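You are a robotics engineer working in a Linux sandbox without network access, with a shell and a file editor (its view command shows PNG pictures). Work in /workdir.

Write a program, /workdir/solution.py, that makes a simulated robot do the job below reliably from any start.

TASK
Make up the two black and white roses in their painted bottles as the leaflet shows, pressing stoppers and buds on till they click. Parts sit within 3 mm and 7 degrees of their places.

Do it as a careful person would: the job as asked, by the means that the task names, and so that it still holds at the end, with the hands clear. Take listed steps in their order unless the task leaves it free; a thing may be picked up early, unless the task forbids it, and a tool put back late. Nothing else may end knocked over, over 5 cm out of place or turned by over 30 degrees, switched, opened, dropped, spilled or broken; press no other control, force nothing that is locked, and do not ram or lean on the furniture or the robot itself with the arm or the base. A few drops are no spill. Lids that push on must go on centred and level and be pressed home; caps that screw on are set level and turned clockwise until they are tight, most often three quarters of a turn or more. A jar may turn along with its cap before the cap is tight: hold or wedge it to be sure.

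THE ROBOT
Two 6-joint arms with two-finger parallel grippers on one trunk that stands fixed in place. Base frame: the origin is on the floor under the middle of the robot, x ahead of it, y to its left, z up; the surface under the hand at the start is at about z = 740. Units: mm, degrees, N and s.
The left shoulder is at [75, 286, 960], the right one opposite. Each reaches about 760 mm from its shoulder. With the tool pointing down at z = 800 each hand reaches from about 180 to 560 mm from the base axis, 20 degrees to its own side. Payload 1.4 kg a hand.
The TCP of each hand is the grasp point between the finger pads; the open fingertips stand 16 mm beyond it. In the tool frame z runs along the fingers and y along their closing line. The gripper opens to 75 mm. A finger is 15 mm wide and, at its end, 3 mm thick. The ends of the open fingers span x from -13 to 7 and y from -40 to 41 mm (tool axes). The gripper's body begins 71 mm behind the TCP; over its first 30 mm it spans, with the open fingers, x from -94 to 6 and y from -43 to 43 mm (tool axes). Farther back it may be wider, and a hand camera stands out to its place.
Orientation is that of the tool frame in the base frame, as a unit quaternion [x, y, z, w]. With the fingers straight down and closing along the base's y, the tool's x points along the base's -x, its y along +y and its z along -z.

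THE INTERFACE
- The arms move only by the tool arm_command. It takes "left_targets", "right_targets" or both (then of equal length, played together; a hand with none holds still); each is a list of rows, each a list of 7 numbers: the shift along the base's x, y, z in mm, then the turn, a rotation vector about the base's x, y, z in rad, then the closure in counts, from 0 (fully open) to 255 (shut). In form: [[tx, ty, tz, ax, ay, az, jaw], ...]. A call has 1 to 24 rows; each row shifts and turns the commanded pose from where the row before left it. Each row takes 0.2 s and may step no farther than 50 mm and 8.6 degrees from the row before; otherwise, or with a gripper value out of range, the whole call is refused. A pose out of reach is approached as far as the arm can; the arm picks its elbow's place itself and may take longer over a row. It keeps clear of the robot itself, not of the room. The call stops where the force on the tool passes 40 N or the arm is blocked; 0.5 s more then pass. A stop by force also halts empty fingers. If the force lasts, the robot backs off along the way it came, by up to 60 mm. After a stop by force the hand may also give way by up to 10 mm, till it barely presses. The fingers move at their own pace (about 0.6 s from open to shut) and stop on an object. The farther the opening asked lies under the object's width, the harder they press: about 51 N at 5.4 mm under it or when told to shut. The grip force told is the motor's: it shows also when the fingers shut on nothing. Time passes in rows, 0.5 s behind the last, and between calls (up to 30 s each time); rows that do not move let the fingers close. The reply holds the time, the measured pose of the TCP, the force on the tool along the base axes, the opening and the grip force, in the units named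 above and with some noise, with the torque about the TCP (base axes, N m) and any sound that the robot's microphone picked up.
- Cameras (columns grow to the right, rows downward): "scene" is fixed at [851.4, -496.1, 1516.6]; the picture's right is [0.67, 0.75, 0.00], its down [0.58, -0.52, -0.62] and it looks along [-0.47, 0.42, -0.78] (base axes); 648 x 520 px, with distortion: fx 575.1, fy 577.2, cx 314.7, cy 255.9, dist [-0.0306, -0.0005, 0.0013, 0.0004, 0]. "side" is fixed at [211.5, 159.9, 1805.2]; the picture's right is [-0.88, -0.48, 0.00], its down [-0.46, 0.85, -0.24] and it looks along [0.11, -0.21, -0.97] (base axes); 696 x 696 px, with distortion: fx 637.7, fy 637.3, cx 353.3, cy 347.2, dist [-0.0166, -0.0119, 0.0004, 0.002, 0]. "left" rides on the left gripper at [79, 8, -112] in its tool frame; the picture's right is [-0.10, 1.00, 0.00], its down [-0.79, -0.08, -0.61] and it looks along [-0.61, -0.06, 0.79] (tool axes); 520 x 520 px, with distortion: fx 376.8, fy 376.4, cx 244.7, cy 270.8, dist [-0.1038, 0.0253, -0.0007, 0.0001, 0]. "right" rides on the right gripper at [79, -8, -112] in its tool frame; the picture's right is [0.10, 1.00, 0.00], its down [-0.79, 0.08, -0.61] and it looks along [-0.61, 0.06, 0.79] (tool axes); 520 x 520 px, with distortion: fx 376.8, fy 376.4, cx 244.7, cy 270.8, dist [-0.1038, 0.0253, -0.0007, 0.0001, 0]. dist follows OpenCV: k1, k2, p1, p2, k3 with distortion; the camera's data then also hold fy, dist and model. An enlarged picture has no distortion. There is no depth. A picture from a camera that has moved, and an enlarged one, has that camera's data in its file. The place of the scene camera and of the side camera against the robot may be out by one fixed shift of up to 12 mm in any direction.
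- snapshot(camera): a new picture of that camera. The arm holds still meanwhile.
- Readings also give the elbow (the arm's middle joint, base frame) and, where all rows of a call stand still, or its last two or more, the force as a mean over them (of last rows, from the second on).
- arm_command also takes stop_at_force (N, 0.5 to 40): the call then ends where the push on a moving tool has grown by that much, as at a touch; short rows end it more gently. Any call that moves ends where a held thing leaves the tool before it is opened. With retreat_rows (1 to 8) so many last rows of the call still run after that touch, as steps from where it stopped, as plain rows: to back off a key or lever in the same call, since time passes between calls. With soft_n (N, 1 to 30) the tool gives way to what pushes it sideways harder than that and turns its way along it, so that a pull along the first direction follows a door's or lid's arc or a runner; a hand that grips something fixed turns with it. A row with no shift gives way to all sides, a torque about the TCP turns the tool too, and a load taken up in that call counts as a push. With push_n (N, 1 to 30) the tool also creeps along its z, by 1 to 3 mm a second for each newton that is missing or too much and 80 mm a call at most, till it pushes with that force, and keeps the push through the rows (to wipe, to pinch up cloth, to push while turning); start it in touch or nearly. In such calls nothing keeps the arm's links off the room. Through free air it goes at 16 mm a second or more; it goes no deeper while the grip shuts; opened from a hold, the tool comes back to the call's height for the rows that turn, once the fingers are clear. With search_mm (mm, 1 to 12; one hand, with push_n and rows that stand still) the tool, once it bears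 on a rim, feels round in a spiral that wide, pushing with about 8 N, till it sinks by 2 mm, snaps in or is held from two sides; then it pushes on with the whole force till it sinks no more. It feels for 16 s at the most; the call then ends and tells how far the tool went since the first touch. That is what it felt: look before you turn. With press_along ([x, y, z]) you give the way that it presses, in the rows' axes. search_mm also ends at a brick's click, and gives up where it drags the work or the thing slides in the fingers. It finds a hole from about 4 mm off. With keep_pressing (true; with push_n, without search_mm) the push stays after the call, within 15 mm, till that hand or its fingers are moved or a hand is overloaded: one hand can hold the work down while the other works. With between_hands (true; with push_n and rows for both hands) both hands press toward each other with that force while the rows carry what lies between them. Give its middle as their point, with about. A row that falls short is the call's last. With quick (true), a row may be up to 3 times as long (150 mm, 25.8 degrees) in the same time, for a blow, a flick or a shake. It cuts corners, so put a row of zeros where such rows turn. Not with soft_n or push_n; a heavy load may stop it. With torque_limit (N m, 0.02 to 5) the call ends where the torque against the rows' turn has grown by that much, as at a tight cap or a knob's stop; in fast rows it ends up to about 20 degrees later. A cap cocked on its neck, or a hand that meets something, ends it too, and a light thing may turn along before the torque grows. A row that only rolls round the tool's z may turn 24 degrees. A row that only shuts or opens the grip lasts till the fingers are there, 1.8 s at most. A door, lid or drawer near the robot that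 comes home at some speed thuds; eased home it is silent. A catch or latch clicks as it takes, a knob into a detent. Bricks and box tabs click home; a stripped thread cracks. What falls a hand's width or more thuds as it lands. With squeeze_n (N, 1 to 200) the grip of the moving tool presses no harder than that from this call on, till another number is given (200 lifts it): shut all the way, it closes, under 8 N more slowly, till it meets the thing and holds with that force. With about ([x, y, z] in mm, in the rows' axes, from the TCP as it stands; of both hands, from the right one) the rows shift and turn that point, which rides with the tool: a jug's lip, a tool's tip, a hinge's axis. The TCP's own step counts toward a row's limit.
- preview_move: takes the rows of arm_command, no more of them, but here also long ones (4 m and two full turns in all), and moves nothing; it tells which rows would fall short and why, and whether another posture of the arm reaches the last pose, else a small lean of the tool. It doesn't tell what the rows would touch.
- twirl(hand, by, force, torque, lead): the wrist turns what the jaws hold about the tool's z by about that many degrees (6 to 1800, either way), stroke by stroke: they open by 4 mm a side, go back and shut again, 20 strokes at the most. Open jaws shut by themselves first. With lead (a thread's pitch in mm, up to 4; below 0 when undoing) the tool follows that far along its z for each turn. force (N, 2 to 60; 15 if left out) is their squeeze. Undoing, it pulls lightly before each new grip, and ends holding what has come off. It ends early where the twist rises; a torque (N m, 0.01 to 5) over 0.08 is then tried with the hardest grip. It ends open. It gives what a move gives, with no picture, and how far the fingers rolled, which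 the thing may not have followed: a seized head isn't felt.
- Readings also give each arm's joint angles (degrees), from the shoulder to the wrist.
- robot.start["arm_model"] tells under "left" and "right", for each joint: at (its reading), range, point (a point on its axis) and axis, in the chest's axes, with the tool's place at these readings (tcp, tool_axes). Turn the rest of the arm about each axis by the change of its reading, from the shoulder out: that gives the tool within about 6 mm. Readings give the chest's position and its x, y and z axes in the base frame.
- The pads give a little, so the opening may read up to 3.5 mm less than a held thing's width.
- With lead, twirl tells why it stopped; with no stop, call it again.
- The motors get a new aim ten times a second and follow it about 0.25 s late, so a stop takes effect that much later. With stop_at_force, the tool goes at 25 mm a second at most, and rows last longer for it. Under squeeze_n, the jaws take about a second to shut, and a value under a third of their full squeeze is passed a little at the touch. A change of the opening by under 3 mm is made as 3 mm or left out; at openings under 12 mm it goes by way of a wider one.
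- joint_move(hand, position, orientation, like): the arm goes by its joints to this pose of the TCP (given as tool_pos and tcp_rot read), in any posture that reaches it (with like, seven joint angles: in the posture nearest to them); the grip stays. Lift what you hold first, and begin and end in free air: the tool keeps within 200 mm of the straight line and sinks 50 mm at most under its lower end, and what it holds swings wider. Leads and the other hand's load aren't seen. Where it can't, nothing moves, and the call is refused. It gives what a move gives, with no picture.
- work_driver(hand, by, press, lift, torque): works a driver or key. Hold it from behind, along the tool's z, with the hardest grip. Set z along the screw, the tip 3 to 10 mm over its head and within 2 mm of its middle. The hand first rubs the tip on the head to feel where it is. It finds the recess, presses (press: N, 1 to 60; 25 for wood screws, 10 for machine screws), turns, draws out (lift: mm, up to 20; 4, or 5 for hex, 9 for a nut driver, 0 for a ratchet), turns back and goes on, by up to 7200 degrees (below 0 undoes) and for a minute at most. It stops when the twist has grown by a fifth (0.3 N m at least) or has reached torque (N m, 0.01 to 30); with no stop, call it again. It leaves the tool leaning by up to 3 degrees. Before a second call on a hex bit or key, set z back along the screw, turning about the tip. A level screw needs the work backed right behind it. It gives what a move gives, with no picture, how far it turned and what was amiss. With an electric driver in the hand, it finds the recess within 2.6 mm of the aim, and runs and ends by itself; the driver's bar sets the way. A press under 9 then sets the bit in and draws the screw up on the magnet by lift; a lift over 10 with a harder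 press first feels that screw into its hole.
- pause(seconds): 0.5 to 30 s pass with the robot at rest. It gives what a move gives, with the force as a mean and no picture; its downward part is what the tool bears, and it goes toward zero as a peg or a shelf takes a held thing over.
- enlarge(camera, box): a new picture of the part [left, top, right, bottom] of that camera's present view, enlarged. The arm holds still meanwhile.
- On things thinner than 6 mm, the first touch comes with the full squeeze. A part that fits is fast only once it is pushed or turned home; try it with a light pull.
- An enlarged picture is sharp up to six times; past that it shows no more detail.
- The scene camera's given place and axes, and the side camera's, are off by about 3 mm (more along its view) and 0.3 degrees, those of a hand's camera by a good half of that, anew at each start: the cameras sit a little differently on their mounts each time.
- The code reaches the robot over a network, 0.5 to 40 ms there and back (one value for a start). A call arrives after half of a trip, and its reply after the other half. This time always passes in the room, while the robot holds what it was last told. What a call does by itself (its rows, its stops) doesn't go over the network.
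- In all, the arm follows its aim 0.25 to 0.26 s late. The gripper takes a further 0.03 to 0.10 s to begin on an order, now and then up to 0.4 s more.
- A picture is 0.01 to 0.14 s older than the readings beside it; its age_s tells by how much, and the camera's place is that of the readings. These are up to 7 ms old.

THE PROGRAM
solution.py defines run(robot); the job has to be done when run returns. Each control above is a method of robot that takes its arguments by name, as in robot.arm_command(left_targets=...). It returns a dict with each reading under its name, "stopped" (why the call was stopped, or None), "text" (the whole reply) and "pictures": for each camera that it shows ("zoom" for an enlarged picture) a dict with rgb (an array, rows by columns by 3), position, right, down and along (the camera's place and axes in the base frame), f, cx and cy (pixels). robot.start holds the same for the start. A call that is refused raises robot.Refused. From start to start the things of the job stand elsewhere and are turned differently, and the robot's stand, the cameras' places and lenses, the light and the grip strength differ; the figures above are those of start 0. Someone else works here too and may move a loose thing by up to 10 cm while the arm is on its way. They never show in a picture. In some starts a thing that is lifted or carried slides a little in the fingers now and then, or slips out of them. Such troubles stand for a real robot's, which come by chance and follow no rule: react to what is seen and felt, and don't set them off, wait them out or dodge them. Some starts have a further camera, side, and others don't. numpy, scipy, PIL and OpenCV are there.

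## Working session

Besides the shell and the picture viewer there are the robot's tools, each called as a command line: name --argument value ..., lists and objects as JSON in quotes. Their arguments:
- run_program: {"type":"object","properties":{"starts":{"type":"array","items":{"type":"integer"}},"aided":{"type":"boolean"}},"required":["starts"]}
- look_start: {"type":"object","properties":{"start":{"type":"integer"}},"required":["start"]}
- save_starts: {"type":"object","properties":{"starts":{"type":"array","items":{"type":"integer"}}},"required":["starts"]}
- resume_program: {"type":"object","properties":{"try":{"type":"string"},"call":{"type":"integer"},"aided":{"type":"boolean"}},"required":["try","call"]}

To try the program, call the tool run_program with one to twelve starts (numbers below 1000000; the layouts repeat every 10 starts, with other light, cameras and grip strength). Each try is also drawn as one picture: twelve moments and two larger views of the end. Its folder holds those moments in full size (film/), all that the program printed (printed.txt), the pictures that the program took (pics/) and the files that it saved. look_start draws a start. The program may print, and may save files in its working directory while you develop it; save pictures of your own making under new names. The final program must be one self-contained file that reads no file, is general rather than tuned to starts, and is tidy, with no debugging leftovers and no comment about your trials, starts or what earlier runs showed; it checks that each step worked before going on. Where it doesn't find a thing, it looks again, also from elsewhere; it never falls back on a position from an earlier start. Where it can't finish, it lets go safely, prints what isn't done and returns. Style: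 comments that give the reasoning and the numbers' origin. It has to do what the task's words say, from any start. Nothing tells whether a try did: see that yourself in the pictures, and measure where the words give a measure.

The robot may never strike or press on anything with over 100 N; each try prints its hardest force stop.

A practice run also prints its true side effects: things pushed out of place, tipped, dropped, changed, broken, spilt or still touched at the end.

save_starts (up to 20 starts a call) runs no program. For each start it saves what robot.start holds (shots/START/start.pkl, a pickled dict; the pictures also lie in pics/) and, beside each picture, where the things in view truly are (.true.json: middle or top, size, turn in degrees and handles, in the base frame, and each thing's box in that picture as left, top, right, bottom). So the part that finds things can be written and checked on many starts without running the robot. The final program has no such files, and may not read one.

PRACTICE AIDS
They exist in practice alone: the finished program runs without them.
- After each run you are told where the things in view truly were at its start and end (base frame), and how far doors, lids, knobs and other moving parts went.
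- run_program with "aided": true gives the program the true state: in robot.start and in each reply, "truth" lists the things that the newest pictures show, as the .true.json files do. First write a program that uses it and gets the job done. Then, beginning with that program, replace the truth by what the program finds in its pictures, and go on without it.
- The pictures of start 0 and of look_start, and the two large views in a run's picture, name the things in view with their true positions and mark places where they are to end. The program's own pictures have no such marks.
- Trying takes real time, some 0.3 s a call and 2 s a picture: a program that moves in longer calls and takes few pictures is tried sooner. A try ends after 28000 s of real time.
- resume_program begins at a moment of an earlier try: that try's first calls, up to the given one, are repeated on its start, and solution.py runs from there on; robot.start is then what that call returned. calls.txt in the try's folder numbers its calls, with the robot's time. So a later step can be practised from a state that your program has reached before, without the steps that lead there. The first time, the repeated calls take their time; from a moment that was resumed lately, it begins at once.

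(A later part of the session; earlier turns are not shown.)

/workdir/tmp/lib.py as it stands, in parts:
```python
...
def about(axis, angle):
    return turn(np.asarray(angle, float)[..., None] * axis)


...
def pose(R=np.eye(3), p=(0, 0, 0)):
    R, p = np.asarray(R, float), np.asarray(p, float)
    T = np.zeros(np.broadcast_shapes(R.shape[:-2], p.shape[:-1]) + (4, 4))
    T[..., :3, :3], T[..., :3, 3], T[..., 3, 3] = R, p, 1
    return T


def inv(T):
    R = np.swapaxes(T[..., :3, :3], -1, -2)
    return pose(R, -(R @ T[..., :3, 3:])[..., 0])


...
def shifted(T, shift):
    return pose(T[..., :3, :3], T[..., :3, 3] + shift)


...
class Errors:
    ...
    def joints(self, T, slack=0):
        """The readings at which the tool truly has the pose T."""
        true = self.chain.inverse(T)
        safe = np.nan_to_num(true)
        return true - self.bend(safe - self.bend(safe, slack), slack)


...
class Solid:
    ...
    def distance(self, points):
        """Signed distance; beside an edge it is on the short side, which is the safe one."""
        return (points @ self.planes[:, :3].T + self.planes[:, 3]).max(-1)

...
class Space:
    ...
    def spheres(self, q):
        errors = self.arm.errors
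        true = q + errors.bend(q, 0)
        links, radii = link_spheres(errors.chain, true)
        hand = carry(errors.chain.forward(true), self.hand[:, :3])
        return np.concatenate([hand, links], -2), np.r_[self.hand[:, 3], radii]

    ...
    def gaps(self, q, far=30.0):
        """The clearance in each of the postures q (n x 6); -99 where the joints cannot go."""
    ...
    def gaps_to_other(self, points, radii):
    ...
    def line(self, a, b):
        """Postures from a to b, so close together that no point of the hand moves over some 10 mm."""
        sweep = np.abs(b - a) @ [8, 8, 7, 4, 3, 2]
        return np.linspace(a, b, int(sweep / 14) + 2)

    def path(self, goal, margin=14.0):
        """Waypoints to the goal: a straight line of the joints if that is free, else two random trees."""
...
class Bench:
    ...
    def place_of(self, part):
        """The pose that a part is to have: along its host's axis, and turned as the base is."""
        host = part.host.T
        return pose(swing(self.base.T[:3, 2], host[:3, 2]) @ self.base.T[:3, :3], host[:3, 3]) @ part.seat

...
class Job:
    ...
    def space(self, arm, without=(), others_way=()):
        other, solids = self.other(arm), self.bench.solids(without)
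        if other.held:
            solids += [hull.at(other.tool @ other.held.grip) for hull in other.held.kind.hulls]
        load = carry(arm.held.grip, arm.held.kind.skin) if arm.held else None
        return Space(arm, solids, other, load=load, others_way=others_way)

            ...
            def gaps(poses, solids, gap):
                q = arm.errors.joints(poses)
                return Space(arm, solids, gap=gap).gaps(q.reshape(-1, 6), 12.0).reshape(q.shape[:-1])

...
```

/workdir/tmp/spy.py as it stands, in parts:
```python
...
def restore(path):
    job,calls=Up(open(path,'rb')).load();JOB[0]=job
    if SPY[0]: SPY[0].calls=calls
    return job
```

```bash
cd /workdir && cat src/g_fit.py src/h_kit.py src/i_survey.py src/j_bench.py
```

```text
# --------------------------------------------------------------------------------------
# Fitting a known shape to the edges in calibrated pictures.
# --------------------------------------------------------------------------------------

class Shape:
    """A triangle mesh. Each loft is an array (rings, points, 3) that closes on itself both ways.
    Loops are further edges, drawn on its faces."""

    def __init__(self, *lofts, loops=()):
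        self.lines = np.concatenate([np.zeros((2, 0, 3))] + [[loop, np.roll(loop, 1, 0)] for loop in loops], 1)
        self.vertices = np.vstack([loft.reshape(-1, 3) for loft in lofts])
        faces, first = [], 0
        for loft in lofts:
            a = first + np.arange(loft[..., 0].size).reshape(loft.shape[:2])
            b, d = np.roll(a, -1, 1), np.roll(a, -1, 0)
            c = np.roll(b, -1, 0)
            faces += [np.stack(corners, -1).reshape(-1, 3) for corners in ((a, b, c), (a, c, d))]
            first += a.size
        self.faces = np.vstack(faces)
        self.triangles = self.vertices[self.faces]
        a, b, c = self.triangles.transpose(1, 0, 2)
        normals = np.cross(b - a, c - a)
        self.areas, self.normals = norm(normals) / 2, unit(normals)
        self.offsets = (self.normals * a).sum(1)
        pairs = np.sort(self.faces[:, [0, 1, 1, 2, 2, 0]].reshape(-1, 2), 1)
        order = np.lexsort(pairs.T)
        ends, sides = pairs[order][::2], (order // 3).reshape(-1, 2)
        real = (self.areas[sides] > 0.02).any(1) & (norm(self.vertices[ends[:, 0]] - self.vertices[ends[:, 1]]) > 0.1)
        self.ends, self.sides = ends[real], sides[real]
        self.sharp = angle(*self.normals[self.sides.T]) > 50
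        self.middle = (self.vertices.min(0) + self.vertices.max(0)) / 2
        self.radius = norm(self.vertices - self.middle).max()

    def hides(self, eye, points):
        """Which points lie behind a face, by more than the model's own roughness."""
        a, b, c = (self.triangles[(self.normals @ eye > self.offsets + 0.5) & (self.areas > 0.02)] - eye).transpose(1, 0, 2)
        duals = np.array([np.cross(b, c), np.cross(c, a), np.cross(a, b)]) / (a * np.cross(b, c)).sum(1)[:, None]
        rays = points - eye
        shares = (rays - 0.8 * unit(rays)).astype(np.float32) @ duals.transpose(0, 2, 1).astype(np.float32)
        return ((shares.min(0) > 0) & (shares.sum(0) > 1)).any(1)


class Body:
    """A shape at a pose."""

    def __init__(self, shape, T):
        self.shape, self.T = shape, T

    @property
    def middle(self):
        return carry(self.T, self.shape.middle)

    def hides(self, eye, points):
        hidden = np.zeros(len(points), bool)
        rays = unit(points - eye)
        near = norm(np.cross(rays, self.middle - eye)) < self.shape.radius
        if near.any():
            hidden[near] = self.shape.hides(carry(inv(self.T), eye), carry(inv(self.T), points[near]))
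        return hidden

    def outline(self, view, others=(), count=300):
        """Points spread over the edges that the view shows of it, and the edges' directions there."""
        shape = self.shape
        eye = carry(inv(self.T), view.eye)
        one, two = (shape.normals @ eye > shape.offsets)[shape.sides.T]
        start, end = np.concatenate([shape.vertices[shape.ends[(one != two) | (one & shape.sharp)].T], shape.lines], 1)
        along = start + np.linspace(0, 1, 7)[:, None, None] * (end - start)
        in_view = view.inside(view.project(carry(self.T, along))[0]).any(0)
        lengths = norm(np.cross(end - start, unit(start - eye))) * (in_view + 1e-6)
        marks = (np.arange(count) + 0.5) / count * lengths.sum()
        edge = np.searchsorted(np.cumsum(lengths), marks)
        left = (np.cumsum(lengths)[edge] - marks) / lengths[edge]
        points = carry(self.T, end[edge] - left[:, None] * (end - start)[edge])
        ways = unit(end - start)[edge] @ self.T[:3, :3].T
        pixels, depth = view.project(points)
        keep = np.flatnonzero(view.inside(pixels, 4) & (depth > 20))
        for thing in (self, *others):
            keep = keep[~thing.hides(view.eye, points[keep])]
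        for solid in view.screens:
            keep = keep[~solid.hides(view.eye, points[keep], 0.7)]
        return points[keep], ways[keep]


def edge_tensor(view):
    """Squared slopes of the log colours (xx, xy, yy), so that edges on black count like others."""
    if view.tensor is None:
        level = cv2.GaussianBlur(np.log(view.rgb.astype(np.float32) + 18), (0, 0), 0.9)
        dy, dx = np.gradient(level, axis=(0, 1))
        tensor = np.dstack([(dx * dx).sum(2), (dx * dy).sum(2), (dy * dy).sum(2)])
        grain = np.sqrt(np.median(tensor[..., 0] + tensor[..., 2]))
        view.tensor = tensor / max(0.025, 3 * grain) ** 2
    return view.tensor


def nearby_edges(view, points, ways, reach):
    """For each point: the way across its edge as the view sees it, the distances (mm) that way
    to the few best edges in the picture, their strengths (0 to 1), and the size of a pixel."""
    pixels, depth = view.project(points)
    across = unit(np.cross(ways, points - view.eye))
    normals = view.project(points + 0.1 * across)[0] - pixels
    tangents = unit(view.project(points + 0.1 * ways)[0] - pixels)
    normals -= (normals * tangents).sum(1)[:, None] * tangents
    pixel, normals = 0.1 / norm(normals), unit(normals)
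    span = int(np.clip(reach / np.median(pixel), 5, 90))
    spots = pixels[:, None] + np.arange(-span, span + 1)[:, None] * normals[:, None]
    xx, xy, yy = np.moveaxis(sample(edge_tensor(view), spots), -1, 0) * view.inside(spots)
    nx, ny = normals.T[..., None].astype(np.float32)
    power = np.maximum(nx * nx * xx + 2 * nx * ny * xy + ny * ny * yy, 0)
    before, here, after = (np.sqrt(power[:, cut]) for cut in (slice(-2), slice(1, -1), slice(2, None)))
    peak = (here > before) & (here >= after) & (here > 0.6) & (power > 0.8 * (xx + yy))[:, 1:-1]
    where = np.arange(1 - span, span) + (after - before) / np.maximum(4 * here - 2 * before - 2 * after, 1e-6)
    strength = np.where(peak, here ** 2 / (1 + here ** 2), 0)
    best = np.argsort(-strength * (1 - 0.3 * np.abs(np.linspace(-1, 1, 2 * span - 1))), 1)[:, :5]
    return (across, np.take_along_axis(where, best, 1).clip(-span, span) * pixel[:, None],
            np.take_along_axis(strength, best, 1), pixel)


def fit(bodies, views, spreads, others=(), reach=4.0, starts=20, rounds=3):
    """Move the bodies till their edges lie on those in the views.

    spreads: for each body, how far off it may be (6 x 6 covariance of a nudge about its middle).
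    Each view may also be off sideways by its own view.doubt; the bodies share that, so they are
    found more exactly against each other than against the room. Leaves on each body: support (the
    share of its outline that met an edge, less the share that would by chance), seen (how much of
    the outline was in view) and spread.
    """
    rng = np.random.default_rng(0)
    size = 6 * len(bodies)
    # Apparent size says little of distance: a tenth of a millimetre in a model is 1% of a small part.
    spread = block_diag(*spreads, *[np.diag([view.doubt, view.doubt, 2.0]) ** 2 for view in views])
    firm, moved = np.linalg.inv(spread), np.zeros(len(spread))
    for body in bodies:
        body.support, body.seen = 0.0, 0.0
    for count in range(rounds):
        rows = []
        for (b, body), (v, view) in itertools.product(enumerate(bodies), enumerate(views)):
            points, ways = body.outline(view, [*others, *(other for other in bodies if other is not body)])
            if len(points) >= 8:
                axes = swing(view.T[:3, 2], bodies[0].middle - view.eye) @ view.T[:3, :3]
                slip = axes @ moved[size + 3 * v:][:3]
                across, where, strength, pixel = nearby_edges(view, points + slip, ways, reach)
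                A = np.zeros((len(points), len(spread)))
                A[:, 6 * b:6 * b + 6] = np.c_[across, np.radians(np.cross(points - body.middle, across))]
                A[:, size + 3 * v:size + 3 * v + 3] = across @ axes
                fine = np.hypot(0.55 * pixel, 0.1 + 0.002 * body.shape.radius)
                rows.append((A, where, strength, fine, np.full(len(A), b), np.maximum(reach, 5 * pixel)))
        if not rows:
            return
        A, where, strength, fine, owner, span = map(np.concatenate, zip(*rows))
        squares = (A[:, :, None] * A[:, None]).reshape(len(A), -1)
        # Several starts, scattered as far as the search reaches, each narrowing from its own width.
        x = rng.multivariate_normal(0 * moved, spread, starts if count == 0 else 4)
        x *= np.minimum(1, 0.5 * reach / np.maximum((x @ A.T).std(1), 1e-6))[:, None]
        x[:2] = 0
        wide = np.r_[0.05, 0.5, rng.uniform(0.1, 0.4, len(x) - 2)][:, None] * reach
        for step in range(14):
            width = np.maximum(fine, wide * 0.75 ** step * (step < 12))
            off = where - (x @ A.T)[..., None]
            like = strength * np.exp(-0.5 * (off / width[..., None]) ** 2)
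            total = like.sum(2)
            # Neighbouring points err alike, so some eight of them count as one measurement.
            weight = 1 / (0.15 + total) / width ** 2 / 8
            H = ((weight * total) @ squares).reshape(len(x), len(moved), -1) + firm
            pull = (weight * (like * off).sum(2)) @ A - (x + moved) @ firm
            x += np.linalg.solve(H, pull[..., None])[..., 0]
        best = np.argmax(np.log1p(total / 0.3).sum(1) / 8 - 0.5 * (((x + moved) @ firm) * (x + moved)).sum(1))
        moved += x[best]
        met = (strength * (np.abs(off[best]) < 2 * fine[:, None])).max(1)
        chance = np.minimum(strength.sum(1) * 2 * fine / span, 1)
        for b, body in enumerate(bodies):
            step = x[best, 6 * b:6 * b + 6]
            body.T = nudged(body.T, np.r_[step[:3] + (np.eye(3) - turn(step[3:])) @ (body.middle - body.T[:3, 3]), step[3:]])
            body.spread = np.linalg.inv(H[best])[6 * b:6 * b + 6, 6 * b:6 * b + 6]
            body.seen = (owner == b).sum() / 300
            body.support = (met - 0.5 * chance)[owner == b].sum() / max((owner == b).sum(), 40)
        reach = max(0.6 * reach, 2.0)


def loose(shift, tilt, spin=None, T=np.eye(4)):
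    """A covariance of so many mm (one number, or one for each axis of T) and degrees."""
    sizes = np.r_[np.ones(3) * shift, np.ones(2) * tilt, tilt if spin is None else spin]
    axes = block_diag(T[:3, :3], T[:3, :3])
    return axes @ np.diag(sizes ** 2.0) @ axes.T


# --------------------------------------------------------------------------------------
# The kit. Sizes were measured by fitting these shapes to close-ups. Every part has its own
# z along the way it stands in the finished rose, and z = 0 at its foot.
# --------------------------------------------------------------------------------------

def lathe(profile, count=20):
    return np.array([ring(max(r, 0.01), z, count) for r, z in profile])


def tube(radius, height):
    return lathe([(BORE, 0), (radius, 0), (radius, height), (BORE, height)])


def slab(outline, low, high):
    outline = np.array(outline, float)
    middle = outline.mean(0)
    return np.array([np.c_[middle + (outline - middle) * scale, np.full(len(outline), z)]
                     for scale, z in ((1e-3, low), (1, low), (1, high), (1e-3, high))])


def block(length, width, low, high, x=0.0):
    return slab(np.array([(1, 1), (-1, 1), (-1, -1), (1, -1)]) * [length / 2, width / 2] + [x, 0], low, high)


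def cup_shape(petals, radius, height):
    """A bowl with a scalloped rim, each petal starting inside the last one, round a hub."""
    across = np.tile(np.arange(-4, 4) / 4, petals)
    around = np.linspace(0, 2 * np.pi, 8 * petals, endpoint=False) - np.pi / petals
    levels = np.array([0, 0.08, 0.22, 0.45, 0.72, 1])[:, None]
    rise = levels * (1 - 0.13 * across ** 2 * levels)
    r = 6.6 + (radius - 6.6) * np.interp(rise, levels[:, 0], [0, 0.34, 0.57, 0.76, 0.9, 1])
    r += 0.6 * np.where(across == -1, 0, across) * rise
    outer, inner = (np.stack([(r - wall) * np.cos(around), (r - wall) * np.sin(around),
                              height * rise + wall * (1 - levels)], -1) for wall in (0, 1.2))
    return Shape(tube(6.6, 6), np.concatenate([outer, inner[::-1]]))


def leaf_blades():
    along = 39.2 * np.array([0, 0.1, 0.25, 0.4, 0.55, 0.7, 0.85, 1])
    half = np.array([1.6, 6.5, 9.5, 10.4, 9.8, 8, 5.1, 0.8])
    blade = slab(np.r_[np.c_[along, -half], np.c_[along, half][::-1]], -0.6, 0.6)
    blade = carry(pose(about(Y, -37.4), [6.2, 0, 4.6]), blade)
    return [blade, blade * [-1, -1, 1]]


class Kind:
    """What all parts of one sort have in common.

    hulls: convex solids round it; the fingers close on the first, across the part's axis.
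    width: its size between the fingers.  heights: where along the axis they may take it, and
    bite: how far they reach past that place.  pitches: least, best and greatest lean of the tool
    against the axis, negative toward the camera's side.  sides: the step (degrees) between the
    directions from which it grips well.  period: after how many degrees it looks the same.
    rise: how much it adds to the stack on the stem.
    """

    def __init__(self, name, shape, hulls, width, heights, pitches, bite=5, sides=6, period=0, squeeze=12, rise=0):
        self.name, self.shape, self.hulls, self.width = name, shape, hulls, width
        self.heights, self.pitches, self.bite, self.sides = heights, pitches, bite, sides
        self.period, self.squeeze, self.rise = period, squeeze, rise
        self.length = shape.vertices[:, 2].max()
        # A few dozen points, well spread over its skin, stand for it when it is carried.
        start, end = shape.vertices[shape.ends.T]
        points = np.vstack([start + share * (end - start) for share in (0, 0.3, 0.7)])
        self.skin = points[:1]
        while len(self.skin) < 36:
            self.skin = np.vstack([self.skin, points[norm(points[:, None] - self.skin).min(1).argmax()]])

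    def grasps(self, rng, count):
        """Random poses of the tool in the part's frame, and how far each is from the best kind."""
        least, best, greatest = self.pitches
        pitch, height = rng.uniform(least, greatest, count), rng.uniform(*self.heights, count)
        R = about(Z, self.sides * rng.integers(360, size=count)) @ about(Y, pitch) @ FLIP
        return pose(R, height[:, None] * Z - (TIP - self.bite) * R[..., 2]), np.abs(pitch - best)


def bottle(name, shoulder, top, heights):
    wall = [(21.3, 0), (22.8, 2), *shoulder, (11.5, top - 6), (12.3, top - 5), (12.3, top)]
    shape = Shape(lathe([(0, 0), *wall, (9.05, top), (9.05, top - 25), (0, top - 25)], 24))
    hulls = [turned([(22.8, 0), *shoulder]), turned([(12.5, top - 25), (12.5, top)])]
    return Kind(name, shape, hulls, 45.4, heights, (-80, -25, 35), bite=12, squeeze=40)


def cup(name, petals, radius, height):
    hull = turned([(6.6, 0), (0.7 * radius, 0.25 * height), (radius, 0.8 * height), (radius, height)])
    return Kind(name, cup_shape(petals, radius, height), [hull], 2 * radius - 1, (height - 4.5, height - 3.5),
                (-75, -20, 35), sides=36 if petals % 2 else 6, period=360 // petals, squeeze=9, rise=6)


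BORE, CORK, CAP_TOP, ROD_TOP = 3.55, 12.0, 25.8, 115.2
BASE_HEIGHT, SOCKET_DEPTH, SLOT_DEPTH = 28.0, 18.0, 15.0
SOCKETS, SLOT = [(8, 52), (8, -52)], (-33, 0)

BASE = Kind("base", Shape(block(90, 190, 0, BASE_HEIGHT),
                          loops=[block(4.6, 51, 0, BASE_HEIGHT, SLOT[0])[2],
                                 *(ring(23.2, BASE_HEIGHT, 24, middle) for middle in SOCKETS)]),
            [box((-45, 45), (-95, 95), (0, BASE_HEIGHT))], 90, None, None)
PLATE = Kind("name plate", Shape(block(3.8, 50, 0, 40)), [box((-2, 2), (-25, 25), (0, 40))],
             50, (29, 32), (-60, -25, 20), bite=6, sides=180, period=180, squeeze=20)
TALL_BOTTLE = bottle("bottle", [(22.8, 65), (20.8, 73), (16.7, 81), (12.7, 89), (11.5, 97)], 114.8, (45, 58))
SHORT_BOTTLE = bottle("bottle", [(22.8, 48.4), (22.5, 56.4), (18.5, 64.4), (13.2, 72.4), (11.55, 80.4)], 94.8, (40, 48))
STEM = Kind("stopper stem", Shape(lathe([(0, 0), (8, 0), (9, 2), (9, CORK), (12.6, CORK), (12.6, CAP_TOP - 0.8), (11.8, CAP_TOP),
                                         (2.95, CAP_TOP), (2.95, ROD_TOP - 1.3), (1.9, ROD_TOP), (0, ROD_TOP)])),
            [turned([(12.6, CORK), (12.6, CAP_TOP)]), turned([(3, CAP_TOP), (3, ROD_TOP)], count=6)],
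            25.2, (21, 22), (-60, -45, 30), bite=4, squeeze=200)
SPRIG = Kind("leaf sprig", Shape(tube(6.6, 20), *leaf_blades()),
             [turned([(6.6, 0), (6.6, 20)], count=8), *(Solid(blade.reshape(-1, 3)) for blade in leaf_blades())],
             13.2, (14.5, 16.5), (-55, -28, 20), sides=180, period=180, rise=20)
SLEEVE = Kind("sleeve", Shape(tube(6.25, 28)), [turned([(6.25, 0), (6.25, 28)], count=8)],
              12.5, (17, 21), (-80, -25, 35), rise=28)
CALYX = Kind("calyx", Shape(lathe([(BORE, 0), (6.57, 0), (7.9, 2.8), (11.6, 8), (11.6, 10), (BORE, 10)], 10)),
             [turned([(6.6, 0), (11.6, 8), (11.6, 10)], count=10)],
             22.1, (8.5, 9.5), (-75, -15, 35), bite=4, sides=36, period=36, rise=10)
LARGE_CUP, MEDIUM_CUP, SMALL_CUP = cup("large cup", 5, 28.25, 27), cup("medium cup", 5, 21.85, 27), cup("small cup", 4, 15.4, 24.6)
BUD = Kind("bud", Shape(lathe([(3.2, 13), (3.2, 0), (6.6, 0), (8, 3), (8, 21), (6, 26), (0, 26), (0, 13)])),
           [turned([(8, 0), (8, 26)], count=8)], 16, (18, 20), (-85, -50, 35), bite=4, squeeze=25)


class Part(Body):
    """One thing of the job. T is None till it has been found."""

    def __init__(self, kind, colour, T=None):
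        super().__init__(kind.shape, T)
        self.kind, self.colour = kind, colour
        self.grip = None            # its pose in the tool's frame while it is held
        self.host, self.seat = None, None       # what it goes on, and its pose there
        self.done = False

    def __str__(self):
        return self.colour + " " + self.kind.name

    def solids(self):
        return [hull.at(self.T) for hull in self.kind.hulls]


# --------------------------------------------------------------------------------------
# The survey: pictures of the whole bench from both hands, for calibrating and for finding.
# --------------------------------------------------------------------------------------

PARKED = np.array([-25, -5, 95, 75, 90, -25.0])     # out to its own side, high over the bench
REGION = np.array([[235, -480], [770, 480]])        # where things of the job can lie
# Till it has been looked at, the bench counts as solid up to the top of the tallest part, and
# the leaflet as standing at its nearest.
UNSEEN = [box((200, 1200), (-900, 900), (0, 875)),
          Solid([(x, y, z) for x, z in ((620, 740), (770, 1010), (1100, 1010), (1100, 740)) for y in (-350, 350)])]


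def survey_postures(arm, space, count):
    """Postures that between them show all of the arm's half of the bench from several sides."""
    rng = np.random.default_rng(0)
    targets = rng.uniform([280, -40, 760], [700, 420, 760], (12000, 3)) * [1, arm.side, 1]
    q, cameras = arm.vantages(targets, (240, 380), rng)
    keep = np.flatnonzero(cameras[:, 2, 3] > 960)
    keep = keep[space.gaps(q[keep]) > 20]
    q, cameras = q[keep], cameras[keep]
    x, y = grid(np.arange(*REGION[:, 0], 40), np.arange(-60, REGION[1, 1], 40))
    cells = np.c_[x, y * arm.side, np.full(len(x), 760)]
    seen = carry(inv(cameras), cells)
    across, down = np.moveaxis(seen[..., :2] / np.maximum(seen[..., 2:], 1), -1, 0)
    clear = (down > -0.66) & (np.abs(across) < 0.6) & ((down < -0.12) | (np.abs(across) < 0.22) & (down < 0.3))
    sights = unit(cameras[:, None, :3, 3] - cells)
    worth = clear * (sights[..., 2] > 0.5) * np.minimum(330 / norm(seen), 1) ** 2
    # The base is rich in features that both hands can see, and it is where exactness counts.
    worth *= np.where(norm(cells - [425, 0, 760]) < 110, 3, 1)
    chosen, novelty = [], np.ones(len(q))
    for _ in range(count):
        best = np.argmax(worth.sum(1) * novelty)
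        chosen.append(q[best])
        worth *= np.where(clear[best], 0.7 * np.minimum(0.2 + angle(sights, sights[best]) / 40, 1), 1)
        novelty = np.minimum(novelty, norm(q - q[best]) / 70)
    tour = [arm.q]
    while chosen:
        tour.append(chosen.pop(int(np.abs(np.array(chosen) - tour[-1]).max(1).argmin())))
    return tour[1:]


def survey(arms, solids, count=19):
    views = []
    for arm, other in (arms, arms[::-1]):
        other.go(Space(other, solids, arm).path(PARKED), 0)
        space = Space(arm, solids, other)
        for q in survey_postures(arm, space, count):
            arm.go(space.path(q))
            views.append(arm.look())
    return views


# --------------------------------------------------------------------------------------
# The bench: the furniture and the parts.
# --------------------------------------------------------------------------------------

TABLE_TOP, BOARD_TOP = 740.0, 749.0
# The board and what is fixed on it, in the frame of the marble base, as measured in pictures.
BOARD = box((-143, 150), (-360, 360), (-30, 0))
PEGS = [(x, side * y) for side in (1, -1) for x, y in ((5, 160), (-86, 160), (5, 240), (-86, 240), (96, 320), (5, 320), (-86, 320))]
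PLATE_HOLDER, STEM_HOLDERS = (120, 0), {"black": (100, 240), "white": (100, -240)}
FITTINGS = [BOARD, box((108, 132), (-35, 35), (0, 17.7)),
            *(box((x - 17, x + 17), (y - 17, y + 17), (0, 14.4)) for x, y in STEM_HOLDERS.values()),
            *(turned([(4, 0), (4, 12)], peg, 6) for peg in PEGS)]


class Bench:
    def __init__(self):
        self.base = Part(BASE, "marble")
        self.fixed = [box((200, 1300), (-900, 900), (600, TABLE_TOP))]
        self.parts = []             # in the leaflet's order
        self.add(PLATE, "black", self.base, pose(p=[*SLOT, BASE_HEIGHT - SLOT_DEPTH]))
        bottles = [self.add(kind, colour, self.base, pose(p=[*socket, BASE_HEIGHT - SOCKET_DEPTH]))
                   for kind, colour, socket in zip((TALL_BOTTLE, SHORT_BOTTLE), ("pink", "blue"), SOCKETS)]
        stems = [self.add(STEM, colour, host, pose(p=(host.kind.length - CORK) * Z))
                 for colour, host in zip(("black", "white"), bottles)]
        height = CAP_TOP
        for kind, *colours in ((SPRIG, "green", "green"), (SLEEVE, "green", "green"), (CALYX, "lime", "lime"),
                               (LARGE_CUP, "white", "black"), (MEDIUM_CUP, "black", "white"),
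                               (SMALL_CUP, "white", "black"), (BUD, "black", "white")):
            for colour, stem in zip(colours, stems):
                self.add(kind, colour, stem, pose(about(Z, 90), height * Z))
            height += kind.rise

    def add(self, kind, colour, host, seat):
        part = Part(kind, colour)
        part.host, part.seat = host, seat
        self.parts.append(part)
        return part

    def standing(self, without=()):
        """All parts whose place is known and that no hand holds."""
        return [part for part in [self.base, *self.parts] if part.T is not None and part.grip is None and part not in without]

    def solids(self, without=()):
        return self.fixed + [solid.at(self.base.T) for solid in FITTINGS] + \
            [solid for part in self.standing(without) for solid in part.solids()]

    def place_of(self, part):
        """The pose that a part is to have: along its host's axis, and turned as the base is."""
        host = part.host.T
        return pose(swing(self.base.T[:3, 2], host[:3, 2]) @ self.base.T[:3, :3], host[:3, 3]) @ part.seat

    def travel(self, part):
        """How far it goes from the mouth of its hole, or the tip of the stem, to its place."""
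        return part.host.kind.length - part.seat[2, 3]
```

```bash
cd /workdir && cat src/m_work.py tmp/spy.py tmp/e9.py tmp/dev.py tmp/ov.py build.sh
```

```text
# --------------------------------------------------------------------------------------
# The work: looking, taking a part and putting it in its place.
# --------------------------------------------------------------------------------------

HOVER = 14.0        # mm over its hole or the stem's tip at which a part is first looked at
POISE = 2.5         # and at which it is finally lined up
LET_GO = 6.0        # mm by which the fingers open to let go


class Plan:
    """How one arm takes a part and sets it down: tool poses, the opening to come with, and how
    far above its place the part must be let go for the fingers to stay clear."""

    def __init__(self, arm, grasp, opening, back, place, drop):
        self.arm, self.grasp, self.opening, self.back, self.place, self.drop = arm, grasp, opening, back, place, drop


def backed(T, distance):
    return shifted(T, -distance * T[..., :3, 2])


class Job:
    def __init__(self, robot):
        self.arms = [Arm(robot, "left"), Arm(robot, "right")]
        self.bench = Bench()
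        self.rng = np.random.default_rng(0)

    def other(self, arm):
        return self.arms[arm is self.arms[0]]

    def space(self, arm, without=(), others_way=()):
        other, solids = self.other(arm), self.bench.solids(without)
        if other.held:
            solids += [hull.at(other.tool @ other.held.grip) for hull in other.held.kind.hulls]
        load = carry(arm.held.grip, arm.held.kind.skin) if arm.held else None
        return Space(arm, solids, other, load=load, others_way=others_way)

    def move(self, arm, q, rest=4):
        for margin in (14, 25, 25):
            if arm.go(self.space(arm).path(q, margin), rest):
                return
        raise Trouble("the %s arm is stopped on its way" % arm.name)

    def park(self, arm):
        if np.abs(arm.q - PARKED).max() > 4:
            self.move(arm, PARKED, 0)

    def look(self, arm, point=None, width=None):
        view = arm.look(point, width)
        view.screens += self.other(arm).solids()
        return view

    def watch(self, arm, points, rate, ignore=(), others_way=()):
        """Take a hand to where its camera sees the points. rate gives a cost to each direction
        from which it might look."""
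        middle, other = points.mean(0), self.other(arm)
        q, cameras = arm.vantages(np.tile(middle, (8000, 1)), (180, 380), self.rng)
        space = self.space(arm, others_way=others_way)
        valid = space.within_limits(q)
        q, eyes = q[valid], cameras[valid, :3, 3]
        costs = rate(unit(eyes - middle)) + 0.07 * norm(eyes - middle) + 0.04 * np.abs(q - arm.q).max(1)
        order = np.argsort(costs)[:1200]
        order = order[space.gaps(q[order]) > 16][:40]
        screens = self.bench.solids(ignore) + other.solids()
        centres, radii = Space(other, []).spheres(other.q)
        for i in order:
            hidden = np.any([solid.hides(eyes[i], points, 1.0) for solid in screens if solid.distance(middle) > 1], 0)
            offsets = centres[radii > 13] - eyes[i]
            in_line = norm(np.cross(offsets, unit(middle - eyes[i]))) < radii[radii > 13]
            costs[i] += 80 * hidden.mean() + 80 * (in_line & (norm(offsets) < norm(middle - eyes[i]))).any()
        for i in sorted(order, key=costs.__getitem__)[:4]:
            try:
                return self.move(arm, q[i])
            except Trouble:
                continue
        raise Trouble("the %s hand finds no place to look from" % arm.name)

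    # ---- choosing a grip ----

    def plan(self, part):
        """The best of many random grips that let one arm both take the part and set it down."""
        kind, count = part.kind, 5000
        grasps, costs = kind.grasps(self.rng, count)
        spins = self.rng.choice([0, 180], count) if kind.period == 180 else self.rng.uniform(0, 360, count)
        places = self.bench.place_of(part) @ pose(about(Z, spins)) @ grasps
        picks, travel = part.T @ grasps, self.bench.travel(part)
        heights = np.r_[0.5:12:2, np.linspace(13, max(travel, 13) + HOVER, 2 + int(travel / 12))]
        solids = self.bench.solids([part])
        floors = [solid for solid in solids if solid.high[2] < BOARD_TOP + 3]
        things = [solid for solid in solids if solid not in floors]
        options = []
        for arm in self.arms:
            def gaps(poses, solids, gap):
                q = arm.errors.joints(poses)
                return Space(arm, solids, gap=gap).gaps(q.reshape(-1, 6), 12.0).reshape(q.shape[:-1])

            ends = arm.errors.joints(np.stack([picks, places, shifted(places, (travel + HOVER) * Z)]))
            valid = np.flatnonzero(Space(arm, []).within_limits(ends).all(0))
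            # Room at the joints' ends is wanted for corrections, and a bent elbow moves more finely.
            room = np.minimum(ends - np.maximum(arm.limits[:, 0], [-180, -40, 45, -180, 0, -180]),
                              arm.limits[:, 1] - ends).min(2)
            cost = 0.4 * costs + (np.maximum(18 - room, 0) * [[0.7], [1.5], [1.5]]).sum(0) + 0.1 * angle(picks[:, :3, 2], -Z)
            for spare, tested in ((16, 150), (9, 600)):
                rows = valid[np.argsort(cost[valid])][:tested]
                opening = min(kind.width + spare, OPEN)
                hand = hand_spheres(kind.width + 0.1, arm.side)
                rows = rows[clearance(kind.hulls[1:], carry(grasps[rows], hand[:, :3]), hand[:, 3]) > 1]
                hand = hand_spheres(opening, arm.side)
                rows = rows[clearance(kind.hulls[:1], carry(grasps[rows], hand[:, :3]), hand[:, 3]) > 2]
                rows = rows[gaps(picks[rows], floors, opening) > 1.5]
                way_in = np.stack([backed(picks[rows], d) for d in (0, 8, 20, 45)] + [shifted(picks[rows], 35 * Z)])
                taking = gaps(way_in, things, opening).min(0)
                rows, taking = rows[taking > 1], taking[taking > 1]
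                clear = gaps(shifted(places[rows], heights[:, None, None] * Z), solids, kind.width + LET_GO) > 1
                lowest = np.argmax(np.logical_and.accumulate(clear[::-1])[::-1], 0)
                drops = heights[lowest]
                released = shifted(places[rows], drops[:, None] * Z)
                leaving = gaps(np.stack([backed(released, d) for d in (8, 20, 45)]), solids, kind.width + LET_GO).min(0)
                good = clear[-1] & (drops < min(travel - 5, 12)) & (leaving > 0.5)
                totals = cost[rows] + 40 / taking + 1.2 * drops + (16 - spare)
                options += [(total, arm, row, opening, drop) for total, row, drop in zip(totals[good], rows[good], drops[good])]
                if good.sum() > 10:
                    break
        for _, arm, row, opening, drop in sorted(options, key=lambda option: option[0]):
            backs = np.array([45, 60, 80, 100, 125])
            way = arm.errors.joints(backed(picks[row], backs[:, None]))
            free = Space(arm, self.bench.solids(), gap=opening).gaps(way)
            if (free > 10).any() and free[:np.argmax(free > 10) + 1].min() > 1:
                return Plan(arm, grasps[row], opening, backs[np.argmax(free > 10)], places[row], drop)
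        raise Trouble("no grip reaches the %s" % part)

    # ---- taking ----

    def take(self, part, plan):
        arm, kind = plan.arm, part.kind
        self.park(self.other(arm))
        arm.jaw = int(round(255 * (1 - plan.opening / OPEN)))
        self.move(arm, arm.errors.joints(backed(part.T @ plan.grasp, plan.back)))
        before = part.T
        view = self.look(arm, part.middle, 2 * kind.shape.radius + 25)
        fit([part], [view], [loose([2, 2, 0.7], 2, 4)], self.bench.standing([part]), reach=5)
        note("pre-grasp", part, view, support=part.support, moved=step_to(before, part.T))
        grasp = part.T @ plan.grasp
        arm.glide(backed(grasp, 2), 2)
        arm.settle(grasp, 10 * Z, 1.2, tries=10)
        note("at grasp", miss=step_to(arm.tool, grasp))
        arm.set_gap(0, 8, squeeze_n=kind.squeeze)
        note("shut", gap=arm.gap, grip=arm.grip)
        if not kind.width - 5 < arm.gap < kind.width + 3:
            raise Trouble("the fingers did not close on the %s" % part)
        arm.held, part.grip = part, inv(arm.tool) @ part.T
        part.grip[1, 3] -= carry(part.grip, np.mean(kind.heights) * Z)[1]       # the fingers centre it
        arm.glide(shifted(arm.tool, 35 * Z), 0)
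        note("lifted", gap=arm.gap, grip=arm.grip)

    # ---- putting in place ----

    def mouth_pose(self, part):
        """The pose nearest to its present one in which the part's foot is just at its hole's mouth."""
        place = self.bench.place_of(part)
        R = swing(part.T[:3, 2], place[:3, 2]) @ part.T[:3, :3]
        if part.kind.period == 180:
            R = place[:3, :3] @ about(Z, 0 if R[:, 0] @ place[:3, 0] > 0 else 180)
        return pose(R, carry(place, self.bench.travel(part) * Z))

    def measure(self, arm, part, first):
        """Find a held part and its host against each other, in both hands' pictures."""
        part.T, host = arm.tool @ part.grip, part.host
        mouth = self.mouth_pose(part)[:3, 3]
        top = carry(part.T, min(part.kind.length, 45) * Z)
        width = max(norm(top - mouth) + 22, np.ptp(part.shape.vertices[:, :2]) + 16)
        views = [self.look(looker, (top + mouth) / 2 - 5 * Z, width) for looker in (arm, self.other(arm))]
        # Between flat pads a part can slide, and swing about the closing line, more than anything else.
        axes = block_diag(*[arm.tool[:3, :3]] * 2)
        sizes = np.array([2.5, 1, 2.5, 3, 6, 3]) if first else np.array([0.8, 0.5, 0.8, 0.8, 1.5, 0.8])
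        spreads = [axes @ np.diag(sizes ** 2) @ axes.T,
                   loose(1.0, 0.15, 0.3) if host.kind is BASE else loose([1.5, 1.5, 1], 0.8, 0.01)]
        before = part.T, host.T
        fit([part, host], views, spreads, self.bench.standing([host]), reach=6 if first else 3, starts=30)
        part.grip = inv(arm.tool) @ part.T
        note("measure", part, *views, support=[part.support, host.support], seen=[part.seen, host.seen],
             moved=step_to(before[0], part.T), host=step_to(before[1], host.T), off=step_to(self.mouth_pose(part), part.T))

    def bring(self, arm, part, plan):
        """Carry the part over its place, with the other hand looking on from the side."""
        travel = self.bench.travel(part)
        self.move(arm, arm.errors.joints(shifted(plan.place, (travel + HOVER) * Z)))
        part.T = arm.tool @ part.grip
        mouth = self.mouth_pose(part)[:3, 3]
        own = unit((carry(arm.tool @ arm.errors.mount, 0 * Z) - mouth) * [1, 1, 0])
        slope = 35 if part.host.kind is BASE else 15

        def rate(ways):
            return 60 * (unit(ways * [1, 1, 0]) @ own) ** 2 + 0.4 * np.abs(90 - angle(ways, Z) - slope)

        points = mouth + np.outer([1.5, 8, HOVER, HOVER + 6], Z)
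        way_down = arm.line_to(plan.place, spacing=35)
        self.watch(self.other(arm), points, rate, [part.host], way_down)

    def enter(self, arm, part):
        """Line the part up just over the mouth and dip it in."""
        within, turned_within = (0.25, (1, 1, 0.4)) if part.kind is PLATE else (0.6, (1.3, 1.3, 2.5))
        for attempt in range(6):
            self.measure(arm, part, attempt == 0)
            mouth = self.mouth_pose(part)
            # The shoulder joint alone makes the dip, for then no other joint can stick or jump.
            down = arm.errors.chain.jacobian(arm.q + arm.errors.bend(arm.q, 0), mouth[:3, 3])[:3, 1]
            miss = step_to(mouth, part.T)
            if miss[2] < POISE + 1.5 and norm(miss[:3] - down * miss[2] / down[2]) < 1.5 * within \
                    and (np.abs(miss[3:]) < 1.5 * np.array(turned_within)).all():
                break
            goal = shifted(mouth, POISE * down / down[2]) @ inv(part.grip)
            if norm(step_to(arm.tool, goal)[:3]) > 4:
                arm.glide(shifted(goal, 1.5 * Z), 1)
            ok = arm.settle(goal, part.grip[:3, 3], (within, within, 1.0), turned_within, down)
            arm.play([], 2)
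            note("settled", ok=ok, miss=step_to(arm.tool @ part.grip, goal @ part.grip))
        else:
            raise Trouble("the %s would not line up" % part)
        dip = np.eye(6)[1] * (miss[2] + 4) / -down[2]
        arm.play([arm.centred() + share * dip + np.eye(6)[1] * arm.lags(arm.q).mean(0) for share in (0, 0.35, 0.7, 1)], 3)
        note("dipped", force=arm.force, off=step_to(mouth, arm.tool @ part.grip))
        self.measure(arm, part, False)
        depth = -step_to(self.mouth_pose(part), part.T)[2]
        return depth > 1.5

    def let_go(self, arm):
        part = arm.held
        arm.set_gap(arm.gap + LET_GO + 1, 4)
        part.T, part.grip, arm.held = arm.tool @ part.grip, None, None

    def install(self, part):
        plan = self.plan(part)
        arm = plan.arm
        note("plan", arm=arm.name, pitch=np.degrees(np.arcsin(plan.grasp[2, 0])), opening=plan.opening, back=plan.back, drop=plan.drop,
             q=arm.errors.joints(plan.place))
        self.take(part, plan)
        self.bring(arm, part, plan)
        for _ in range(3):
            if self.enter(arm, part):
                break
            arm.glide(shifted(arm.tool, 6 * Z))
        else:
            raise Trouble("the %s would not go in" % part)
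        seat = shifted(self.mouth_pose(part), -self.bench.travel(part) * part.host.T[:3, 2])
        arm.glide(shifted(seat, plan.drop * Z) @ inv(part.grip), spacing=5)
        note("down", force=arm.force, off=step_to(seat, arm.tool @ part.grip), click=arm.clicked)
        if part.kind in (STEM,):
            self.press(arm)
        self.let_go(arm)
        arm.glide(backed(arm.tool, 45), 3)
        part.T, part.done = seat, True
        views = [self.look(looker, part.middle, 2 * part.shape.radius + 30) for looker in self.arms]
        fit([part, part.host], views, [loose([1, 1, 3], 2, 3), loose(1, 0.5, 0.3)], self.bench.standing([part, part.host]), reach=5)
        note("placed", part, *views, support=[part.support, part.host.support], off=step_to(self.bench.place_of(part), part.T))

    def press(self, arm):
        start = arm.tool
        for depth in range(4, 44, 4):
            ok = arm.play([arm.errors.joints(shifted(start, -depth * Z))], 1)
            note("press", depth=depth, force=arm.force, moved=step_to(start, arm.tool), click=arm.clicked, ok=ok)
            if arm.clicked or not ok:
                break
        arm.play([arm.centred()], 2)


import pickle,time
class Spy:
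    def __init__(s,robot):
        s.r=robot;s.start=robot.start;s.Refused=robot.Refused;s.calls=0;s.truth={};s.log=[];s.clock=0
        s.note(robot.start)
    def note(s,rep):
        for t in rep.get('truth') or []: s.truth[(t['name'],tuple(t.get('centre',())))]=t
        s.latest=rep.get('truth') or getattr(s,'latest',[]);s.clock=rep.get('clock',s.clock)
    def __getattr__(s,n):
        f=getattr(s.r,n)
        def g(**k):
            rep=f(**k);s.calls+=1;s.note(rep);s.log.append((n,k,{a:b for a,b in rep.items() if a!='pictures'}));return rep
        return g
def vd(v): return dict(rgb=v.rgb,K=v.K,T=v.T,arm=v.arm.name,q=v.q,slack=v.slack,screens=[s.corners for s in v.screens])
def dump(arms,views,name,**kw):
    pickle.dump(dict(start={k:v for k,v in arms[0].robot.start.items()},views=[vd(v) for v in views],**kw),open(name,'wb'))
import io,os,sys,traceback,copy
NOTES=[];SPY=[None];SHOTS=[0]
def overlay(view,bodies,others):
    im=(255*(view.rgb/255.)**.7).astype(np.uint8).copy()
    for b,c in zip(bodies,((255,0,0),(0,255,255))):
        if b is None or b.T is None: continue
        P,_=b.outline(view,[o for o in others if o is not b and o.T is not None],260)
        for x,y in view.project(P)[0]: cv2.circle(im,(int(x*16),int(y*16)),10,c,-1,16,4)
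    return im
def note(tag,*things,**kw):
    t=time.process_time()
    views=[v for v in things if isinstance(v,View)];parts=[p for p in things if isinstance(p,Part)]
    s=SPY[0];line='%4d %6.1f %s %s '%(s.calls if s else 0,s.clock if s else 0,tag,' '.join(map(str,parts)))
    for k,v in kw.items():
        line+='%s=%s '%(k,v if isinstance(v,(str,bool,np.bool_)) or v is None else str(np.round(np.asarray(v,float),2 if k in('support','seen') else 1).tolist()).replace(' ',''))
    if views and s:
        os.makedirs('ov',exist_ok=True);SHOTS[0]+=1;line+='#%d'%SHOTS[0]
        b=[parts[0],parts[0].host] if parts else []
        ims=[cv2.resize(overlay(v,b,b),(520,520)) for v in views]
        cv2.imwrite('ov/%03d.jpg'%SHOTS[0],np.hstack(ims)[...,::-1])
        job=JOB[0]
        pickle.dump(dict(tag=tag,views=[vd(v) for v in views],part=job.bench.parts.index(parts[0]) if parts and parts[0] in job.bench.parts else None,
            T=[p.T for p in [job.bench.base]+job.bench.parts],tools=[a.tool for a in job.arms]),open('ov/%03d.pkl'%SHOTS[0],'wb'))
    if s: open('log.txt','a').write(line+'\n')
    else: print(line)
JOB=[None]
class Pk(pickle.Pickler):
    def persistent_id(s,o):
        if isinstance(o,Spy) or type(o).__name__=="Fake": return 'robot'
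        if isinstance(o,type) and globals().get(o.__name__) is o: return 'G'+o.__name__
        if isinstance(o,(Kind,Shape)):
            for n,v in globals().items():
                if v is o: return 'G'+n
                if isinstance(v,Kind) and v.shape is o: return 'S'+n
        if isinstance(o,View): return 'none'
class Up(pickle.Unpickler):
    def persistent_load(s,p): return SPY[0] if p=='robot' else None if p=='none' else globals()[p[1:]] if p[0]=='G' else globals()[p[1:]].shape
def checkpoint(job):
    os.makedirs('ck',exist_ok=True);Pk(open('ck/%d.pkl'%SPY[0].calls,'wb')).dump((job,SPY[0].calls));note('CHECKPOINT')
def restore(path):
    job,calls=Up(open(path,'rb')).load();JOB[0]=job
    if SPY[0]: SPY[0].calls=calls
    return job
RESUME='/workdir/runs/017_start26/ck/81.pkl'
GUESS={'pink bottle':[(518,114,806,0)],'blue bottle':[(566,-122,796,0)],'green leaf sprig':[(573,282,763,-83),(392,-133,763,-2)],'green sleeve':[(473,184,763,0),(364,-334,763,0)],
 'lime calyx':[(370,119,754,60),(404,-281,754,30)],'white large cup':[(440,-195,762,143)],'black large cup':[(295,219,762,73)],'black medium cup':[(460,238,762,-129)],'white medium cup':[(643,-270,753,-178)],
 'white small cup':[(501,-407,752,24)],'black small cup':[(273,85,753,143)],'black name plate':[(545,-5,772,0)],'black stopper stem':[(525,235,809,0)],'white stopper stem':[(525,-245,809,0)],'black bud':[(483,329,757,0)],'white bud':[(292,-140,757,0)]}
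def cheat(job,views,P):
    b=job.bench;b.base.T=pose(p=[425,-5,749])
    for v in views: v.doubt=.4
    near=lambda p,n:sorted([v for v in views if v.inside(v.project(p)[0],25) and sample(v.open_mask(),v.project(p[None])[0])[0]],key=lambda v:norm(v.eye-p))[:n]
    fit([b.base],near(b.base.middle,6),[loose([10,10,1],.2,2)],reach=14,starts=60,rounds=5)
    note('base',T=b.base.T[:3,3],support=b.base.support)
    W=b.base.T@inv(pose(p=[425,-5,749]))
    b.fixed+=[box((200,1200),(-900,-440),(0,800)),box((500,700),(360,900),(0,785)),Solid([(x,y,z) for x,z in((660,740),(810,1010),(1100,1010),(1100,740)) for y in(-250,250)])]
    G={k:list(v) for k,v in GUESS.items()}
    for p in b.parts:
        *c,yaw=G[str(p)].pop(0);c=carry(W,c);best=[]
        Rs=[about(Z,a)@about(Y,90) for a in range(0,360,30)] if p.kind is BUD else [about(Z,yaw+a) for a in (range(0,p.kind.period,15) if 'cup' in str(p) else (0,90) if p.kind is SPRIG else (0,18) if p.kind is CALYX else (0,))]
        for R in Rs:
            p.T=pose(R,c-R@p.shape.middle);fit([p],near(c,4),[loose([3,3,1],8 if p.kind is BUD else .5,6)],reach=6);best.append((p.support,p.T))
        s,p.T=max(best,key=lambda t:t[0]);note('found',p,*near(c,2),support=s,off=p.middle-c)
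def run(robot):
    robot=SPY[0]=Spy(robot)
    try:
        if RESUME: job=restore(RESUME)
        else:
            job=JOB[0]=Job(robot);views=survey(job.arms,UNSEEN);P=adjust(job.arms,views,feature_tracks(views))
            dump(job.arms,views,'survey.pkl',errs=[a.errors.values for a in job.arms],P=P)
            cheat(job,views,P);job.park(job.arms[1])
        for p in job.bench.parts:
            if not p.done:
                checkpoint(job);job.install(p)
    except Exception as e: print(type(e).__name__,e,[f.name+str(f.lineno) for f in traceback.extract_tb(e.__traceback__)]);checkpoint(job)
    pickle.dump(robot.log,open('calls.pkl','wb'))
import os,sys,glob;os.environ['OPENBLAS_NUM_THREADS']='1'
exec(compile(open('/workdir/solution.py').read(),'/workdir/solution.py','exec'))
np.set_printoptions(precision=2,suppress=True,linewidth=200)
def last(s='*',n=0): return sorted(glob.glob(f'/workdir/runs/*_start{s}'))[-1-n]
class Fake:
    def __init__(s,start): s.start=start
def mkview(d,arms=None):
    v=View(dict(rgb=d['rgb'],f=d['K'][0,0],fy=d['K'][1,1],cx=d['K'][0,2],cy=d['K'][1,2]),d['T'])
    v.arm=arms[d['arm']] if arms else d['arm'];v.q=d['q'];v.slack=d['slack'];v.screens=[Solid(c) for c in d['screens']]
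    return v
def sheet(ims,fn='a.png',cols=3):
    ims=list(ims)
    while len(ims)%cols: ims.append(ims[0]*0)
    cv2.imwrite('/workdir/tmp/'+fn,np.vstack([np.hstack(ims[i:i+cols]) for i in range(0,len(ims),cols)])[...,::-1])
import sys,glob,cv2,numpy as np
# ov.py start n1 n2 ... [sSIZE] : contact sheet of overlays
a=sys.argv[1:];size=400
if a[-1][0]=='s': size=int(a.pop()[1:])
d=a[0] if '/' in a[0] else sorted(glob.glob(f'/workdir/runs/*_start{a[0]}'))[-1];ims=[]
for n in a[1:]:
    im=cv2.imread(f'{d}/ov/{int(n):03d}.jpg')
    for i in range(0,im.shape[1],520):
        t=cv2.resize(im[:,i:i+520],(size,size),interpolation=cv2.INTER_AREA);cv2.putText(t,n,(4,18),0,.6,(0,255,255),2);ims.append(t)
c=min(len(ims),1600//size//2*2)
while len(ims)%c: ims.append(ims[0]*0)
cv2.imwrite('/workdir/tmp/a.png',np.vstack([np.hstack(ims[i:i+c]) for i in range(0,len(ims),c)]))
#!/bin/bash
# usage: build.sh [experiment file]  -> solution.py ; always also writes tmp/lib.py for offline work
cd /workdir
cat src/[a-p]_*.py > tmp/lib.py
if [ -n "$1" ]; then cat tmp/lib.py "$@" > solution.py; else cp tmp/lib.py solution.py; fi
python3 -m py_compile solution.py
```

```bash
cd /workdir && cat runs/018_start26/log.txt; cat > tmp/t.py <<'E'
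from dev import *
job=restore('/workdir/runs/018_start26/ck/89.pkl')
arm=job.arms[1];p=arm.held;print(p,arm.q,job.arms[0].q,arm.gap)
sp=job.space(arm)
print(sp.gaps(arm.q[None]))
g=np.array([46.8,32.6,106,16.9,110.6,44.1])
place=job.bench.place_of(p)
for sp_ in (0,180):
    T=shifted(place@pose(about(Z,sp_))@inv(p.grip),29*Z);q=arm.errors.joints(T);print(q,sp.gaps(q[None]))
    if np.isfinite(q).all() and sp.gaps(q[None])>-50:
        print(sp.gaps(sp.line(arm.q,q)))
        t=time.time()
        try: print(sp.path(q))
        except Exception as e: print(e)
        print(time.time()-t)
E
cd tmp && python3 t.py
```

```text
  81  153.9 CHECKPOINT  
  81  153.9 plan  arm=right pitch=-31.7 opening=66.0 back=45.0 drop=0.5 q=[46.8,32.6,106.0,16.9,110.6,44.1] 
  83  159.3 pre-grasp black name plate support=0.57 moved=[1.9,-2.2,0.1,-0.1,0.2,-0.1] #1
  87  165.8 at grasp  miss=[-0.9,-0.5,1.2,-0.1,0.8,0.2] 
  88  169.1 shut  gap=49.3 grip=16.8 
  89  170.9 lifted  gap=49.3 grip=16.8 
  89  170.9 CHECKPOINT  
black name plate [ 33.88  54.7   61.51  34.91 105.    31.9 ] [-24.83  -4.86  94.6   75.    89.43 -22.48] 49.3
[17.39]
[ 46.9   29.08 104.52  21.14 111.16  44.15] [13.]
[17.39 17.75 18.11 18.46 18.8  19.13 19.45 19.77 20.07 20.37 20.65 20.93 21.2  21.45 23.99 26.94 27.26 24.28 21.29 18.29 15.28 12.91 13.02 13.18 13.33 13.46 13.59 13.7  13.8  13.9  13.98 14.05 14.1
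 14.15 14.19 14.21 14.23 14.23 14.22 14.2  14.16 14.12 14.06 13.99 13.91 13.81 13.71 13.59 13.46 13.32 13.17 13.  ]
[array([ 39.47,  38.92,  81.61,  21.23, 115.54,  70.06]), array([ 46.9 ,  29.08, 104.52,  21.14, 111.16,  44.15])]
0.02436971664428711
[  37.06   66.61   37.68  101.59   69.05 -146.  ] [-99.]
```

View /workdir/start0/pics/000_scene.png

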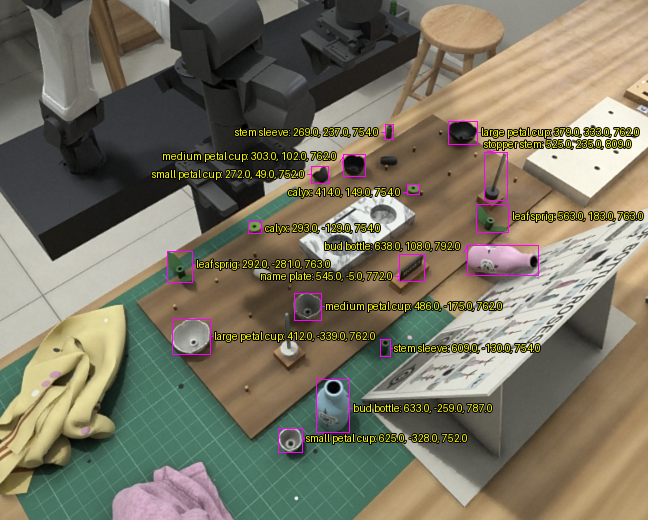

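```bash
cd /workdir && cat > tmp/t.py <<'E'
from dev import *
job0=restore('/workdir/runs/018_start26/ck/81.pkl')
plan=job0.plan(job0.bench.parts[0])
job=restore('/workdir/runs/018_start26/ck/89.pkl')
arm=job.arms[1];p=arm.held
sp=job.space(arm)
q=arm.errors.joints(shifted(plan.place,29*Z));print(q,sp.gaps(q[None]))
pts,r=sp.spheres(q[None])
for i,s in enumerate(sp.solids):
    d=s.distance(pts[0])-r
    if d.min()<25: print(i,s.low,s.high,d.min(),d.argmin(),len(r),pts[0][d.argmin()],r[d.argmin()])
print(sp.gaps_to_other(pts,r))
try: print(sp.path(q))
except Exception as e: print(e)
E
cd tmp && python3 t.py; tail -3 ../runs/018_start26/printed.txt
```

```text
[ 46.78  29.25 103.74  22.46 110.54  44.09] [13.61]
27 [ 375.58 -100.56  748.83] [465.74  89.51 777.  ] 13.612502144433961 141 163 [387.68  19.37 791.57] 1.0
inf
[array([ 39.4 ,  39.02,  81.14,  22.03, 115.17,  70.02]), array([ 46.78,  29.25, 103.74,  22.46, 110.54,  44.09])]
Trouble no free path for the right arm ['run1591', 'install1474', 'bring1423', 'move1276', 'path670']
```

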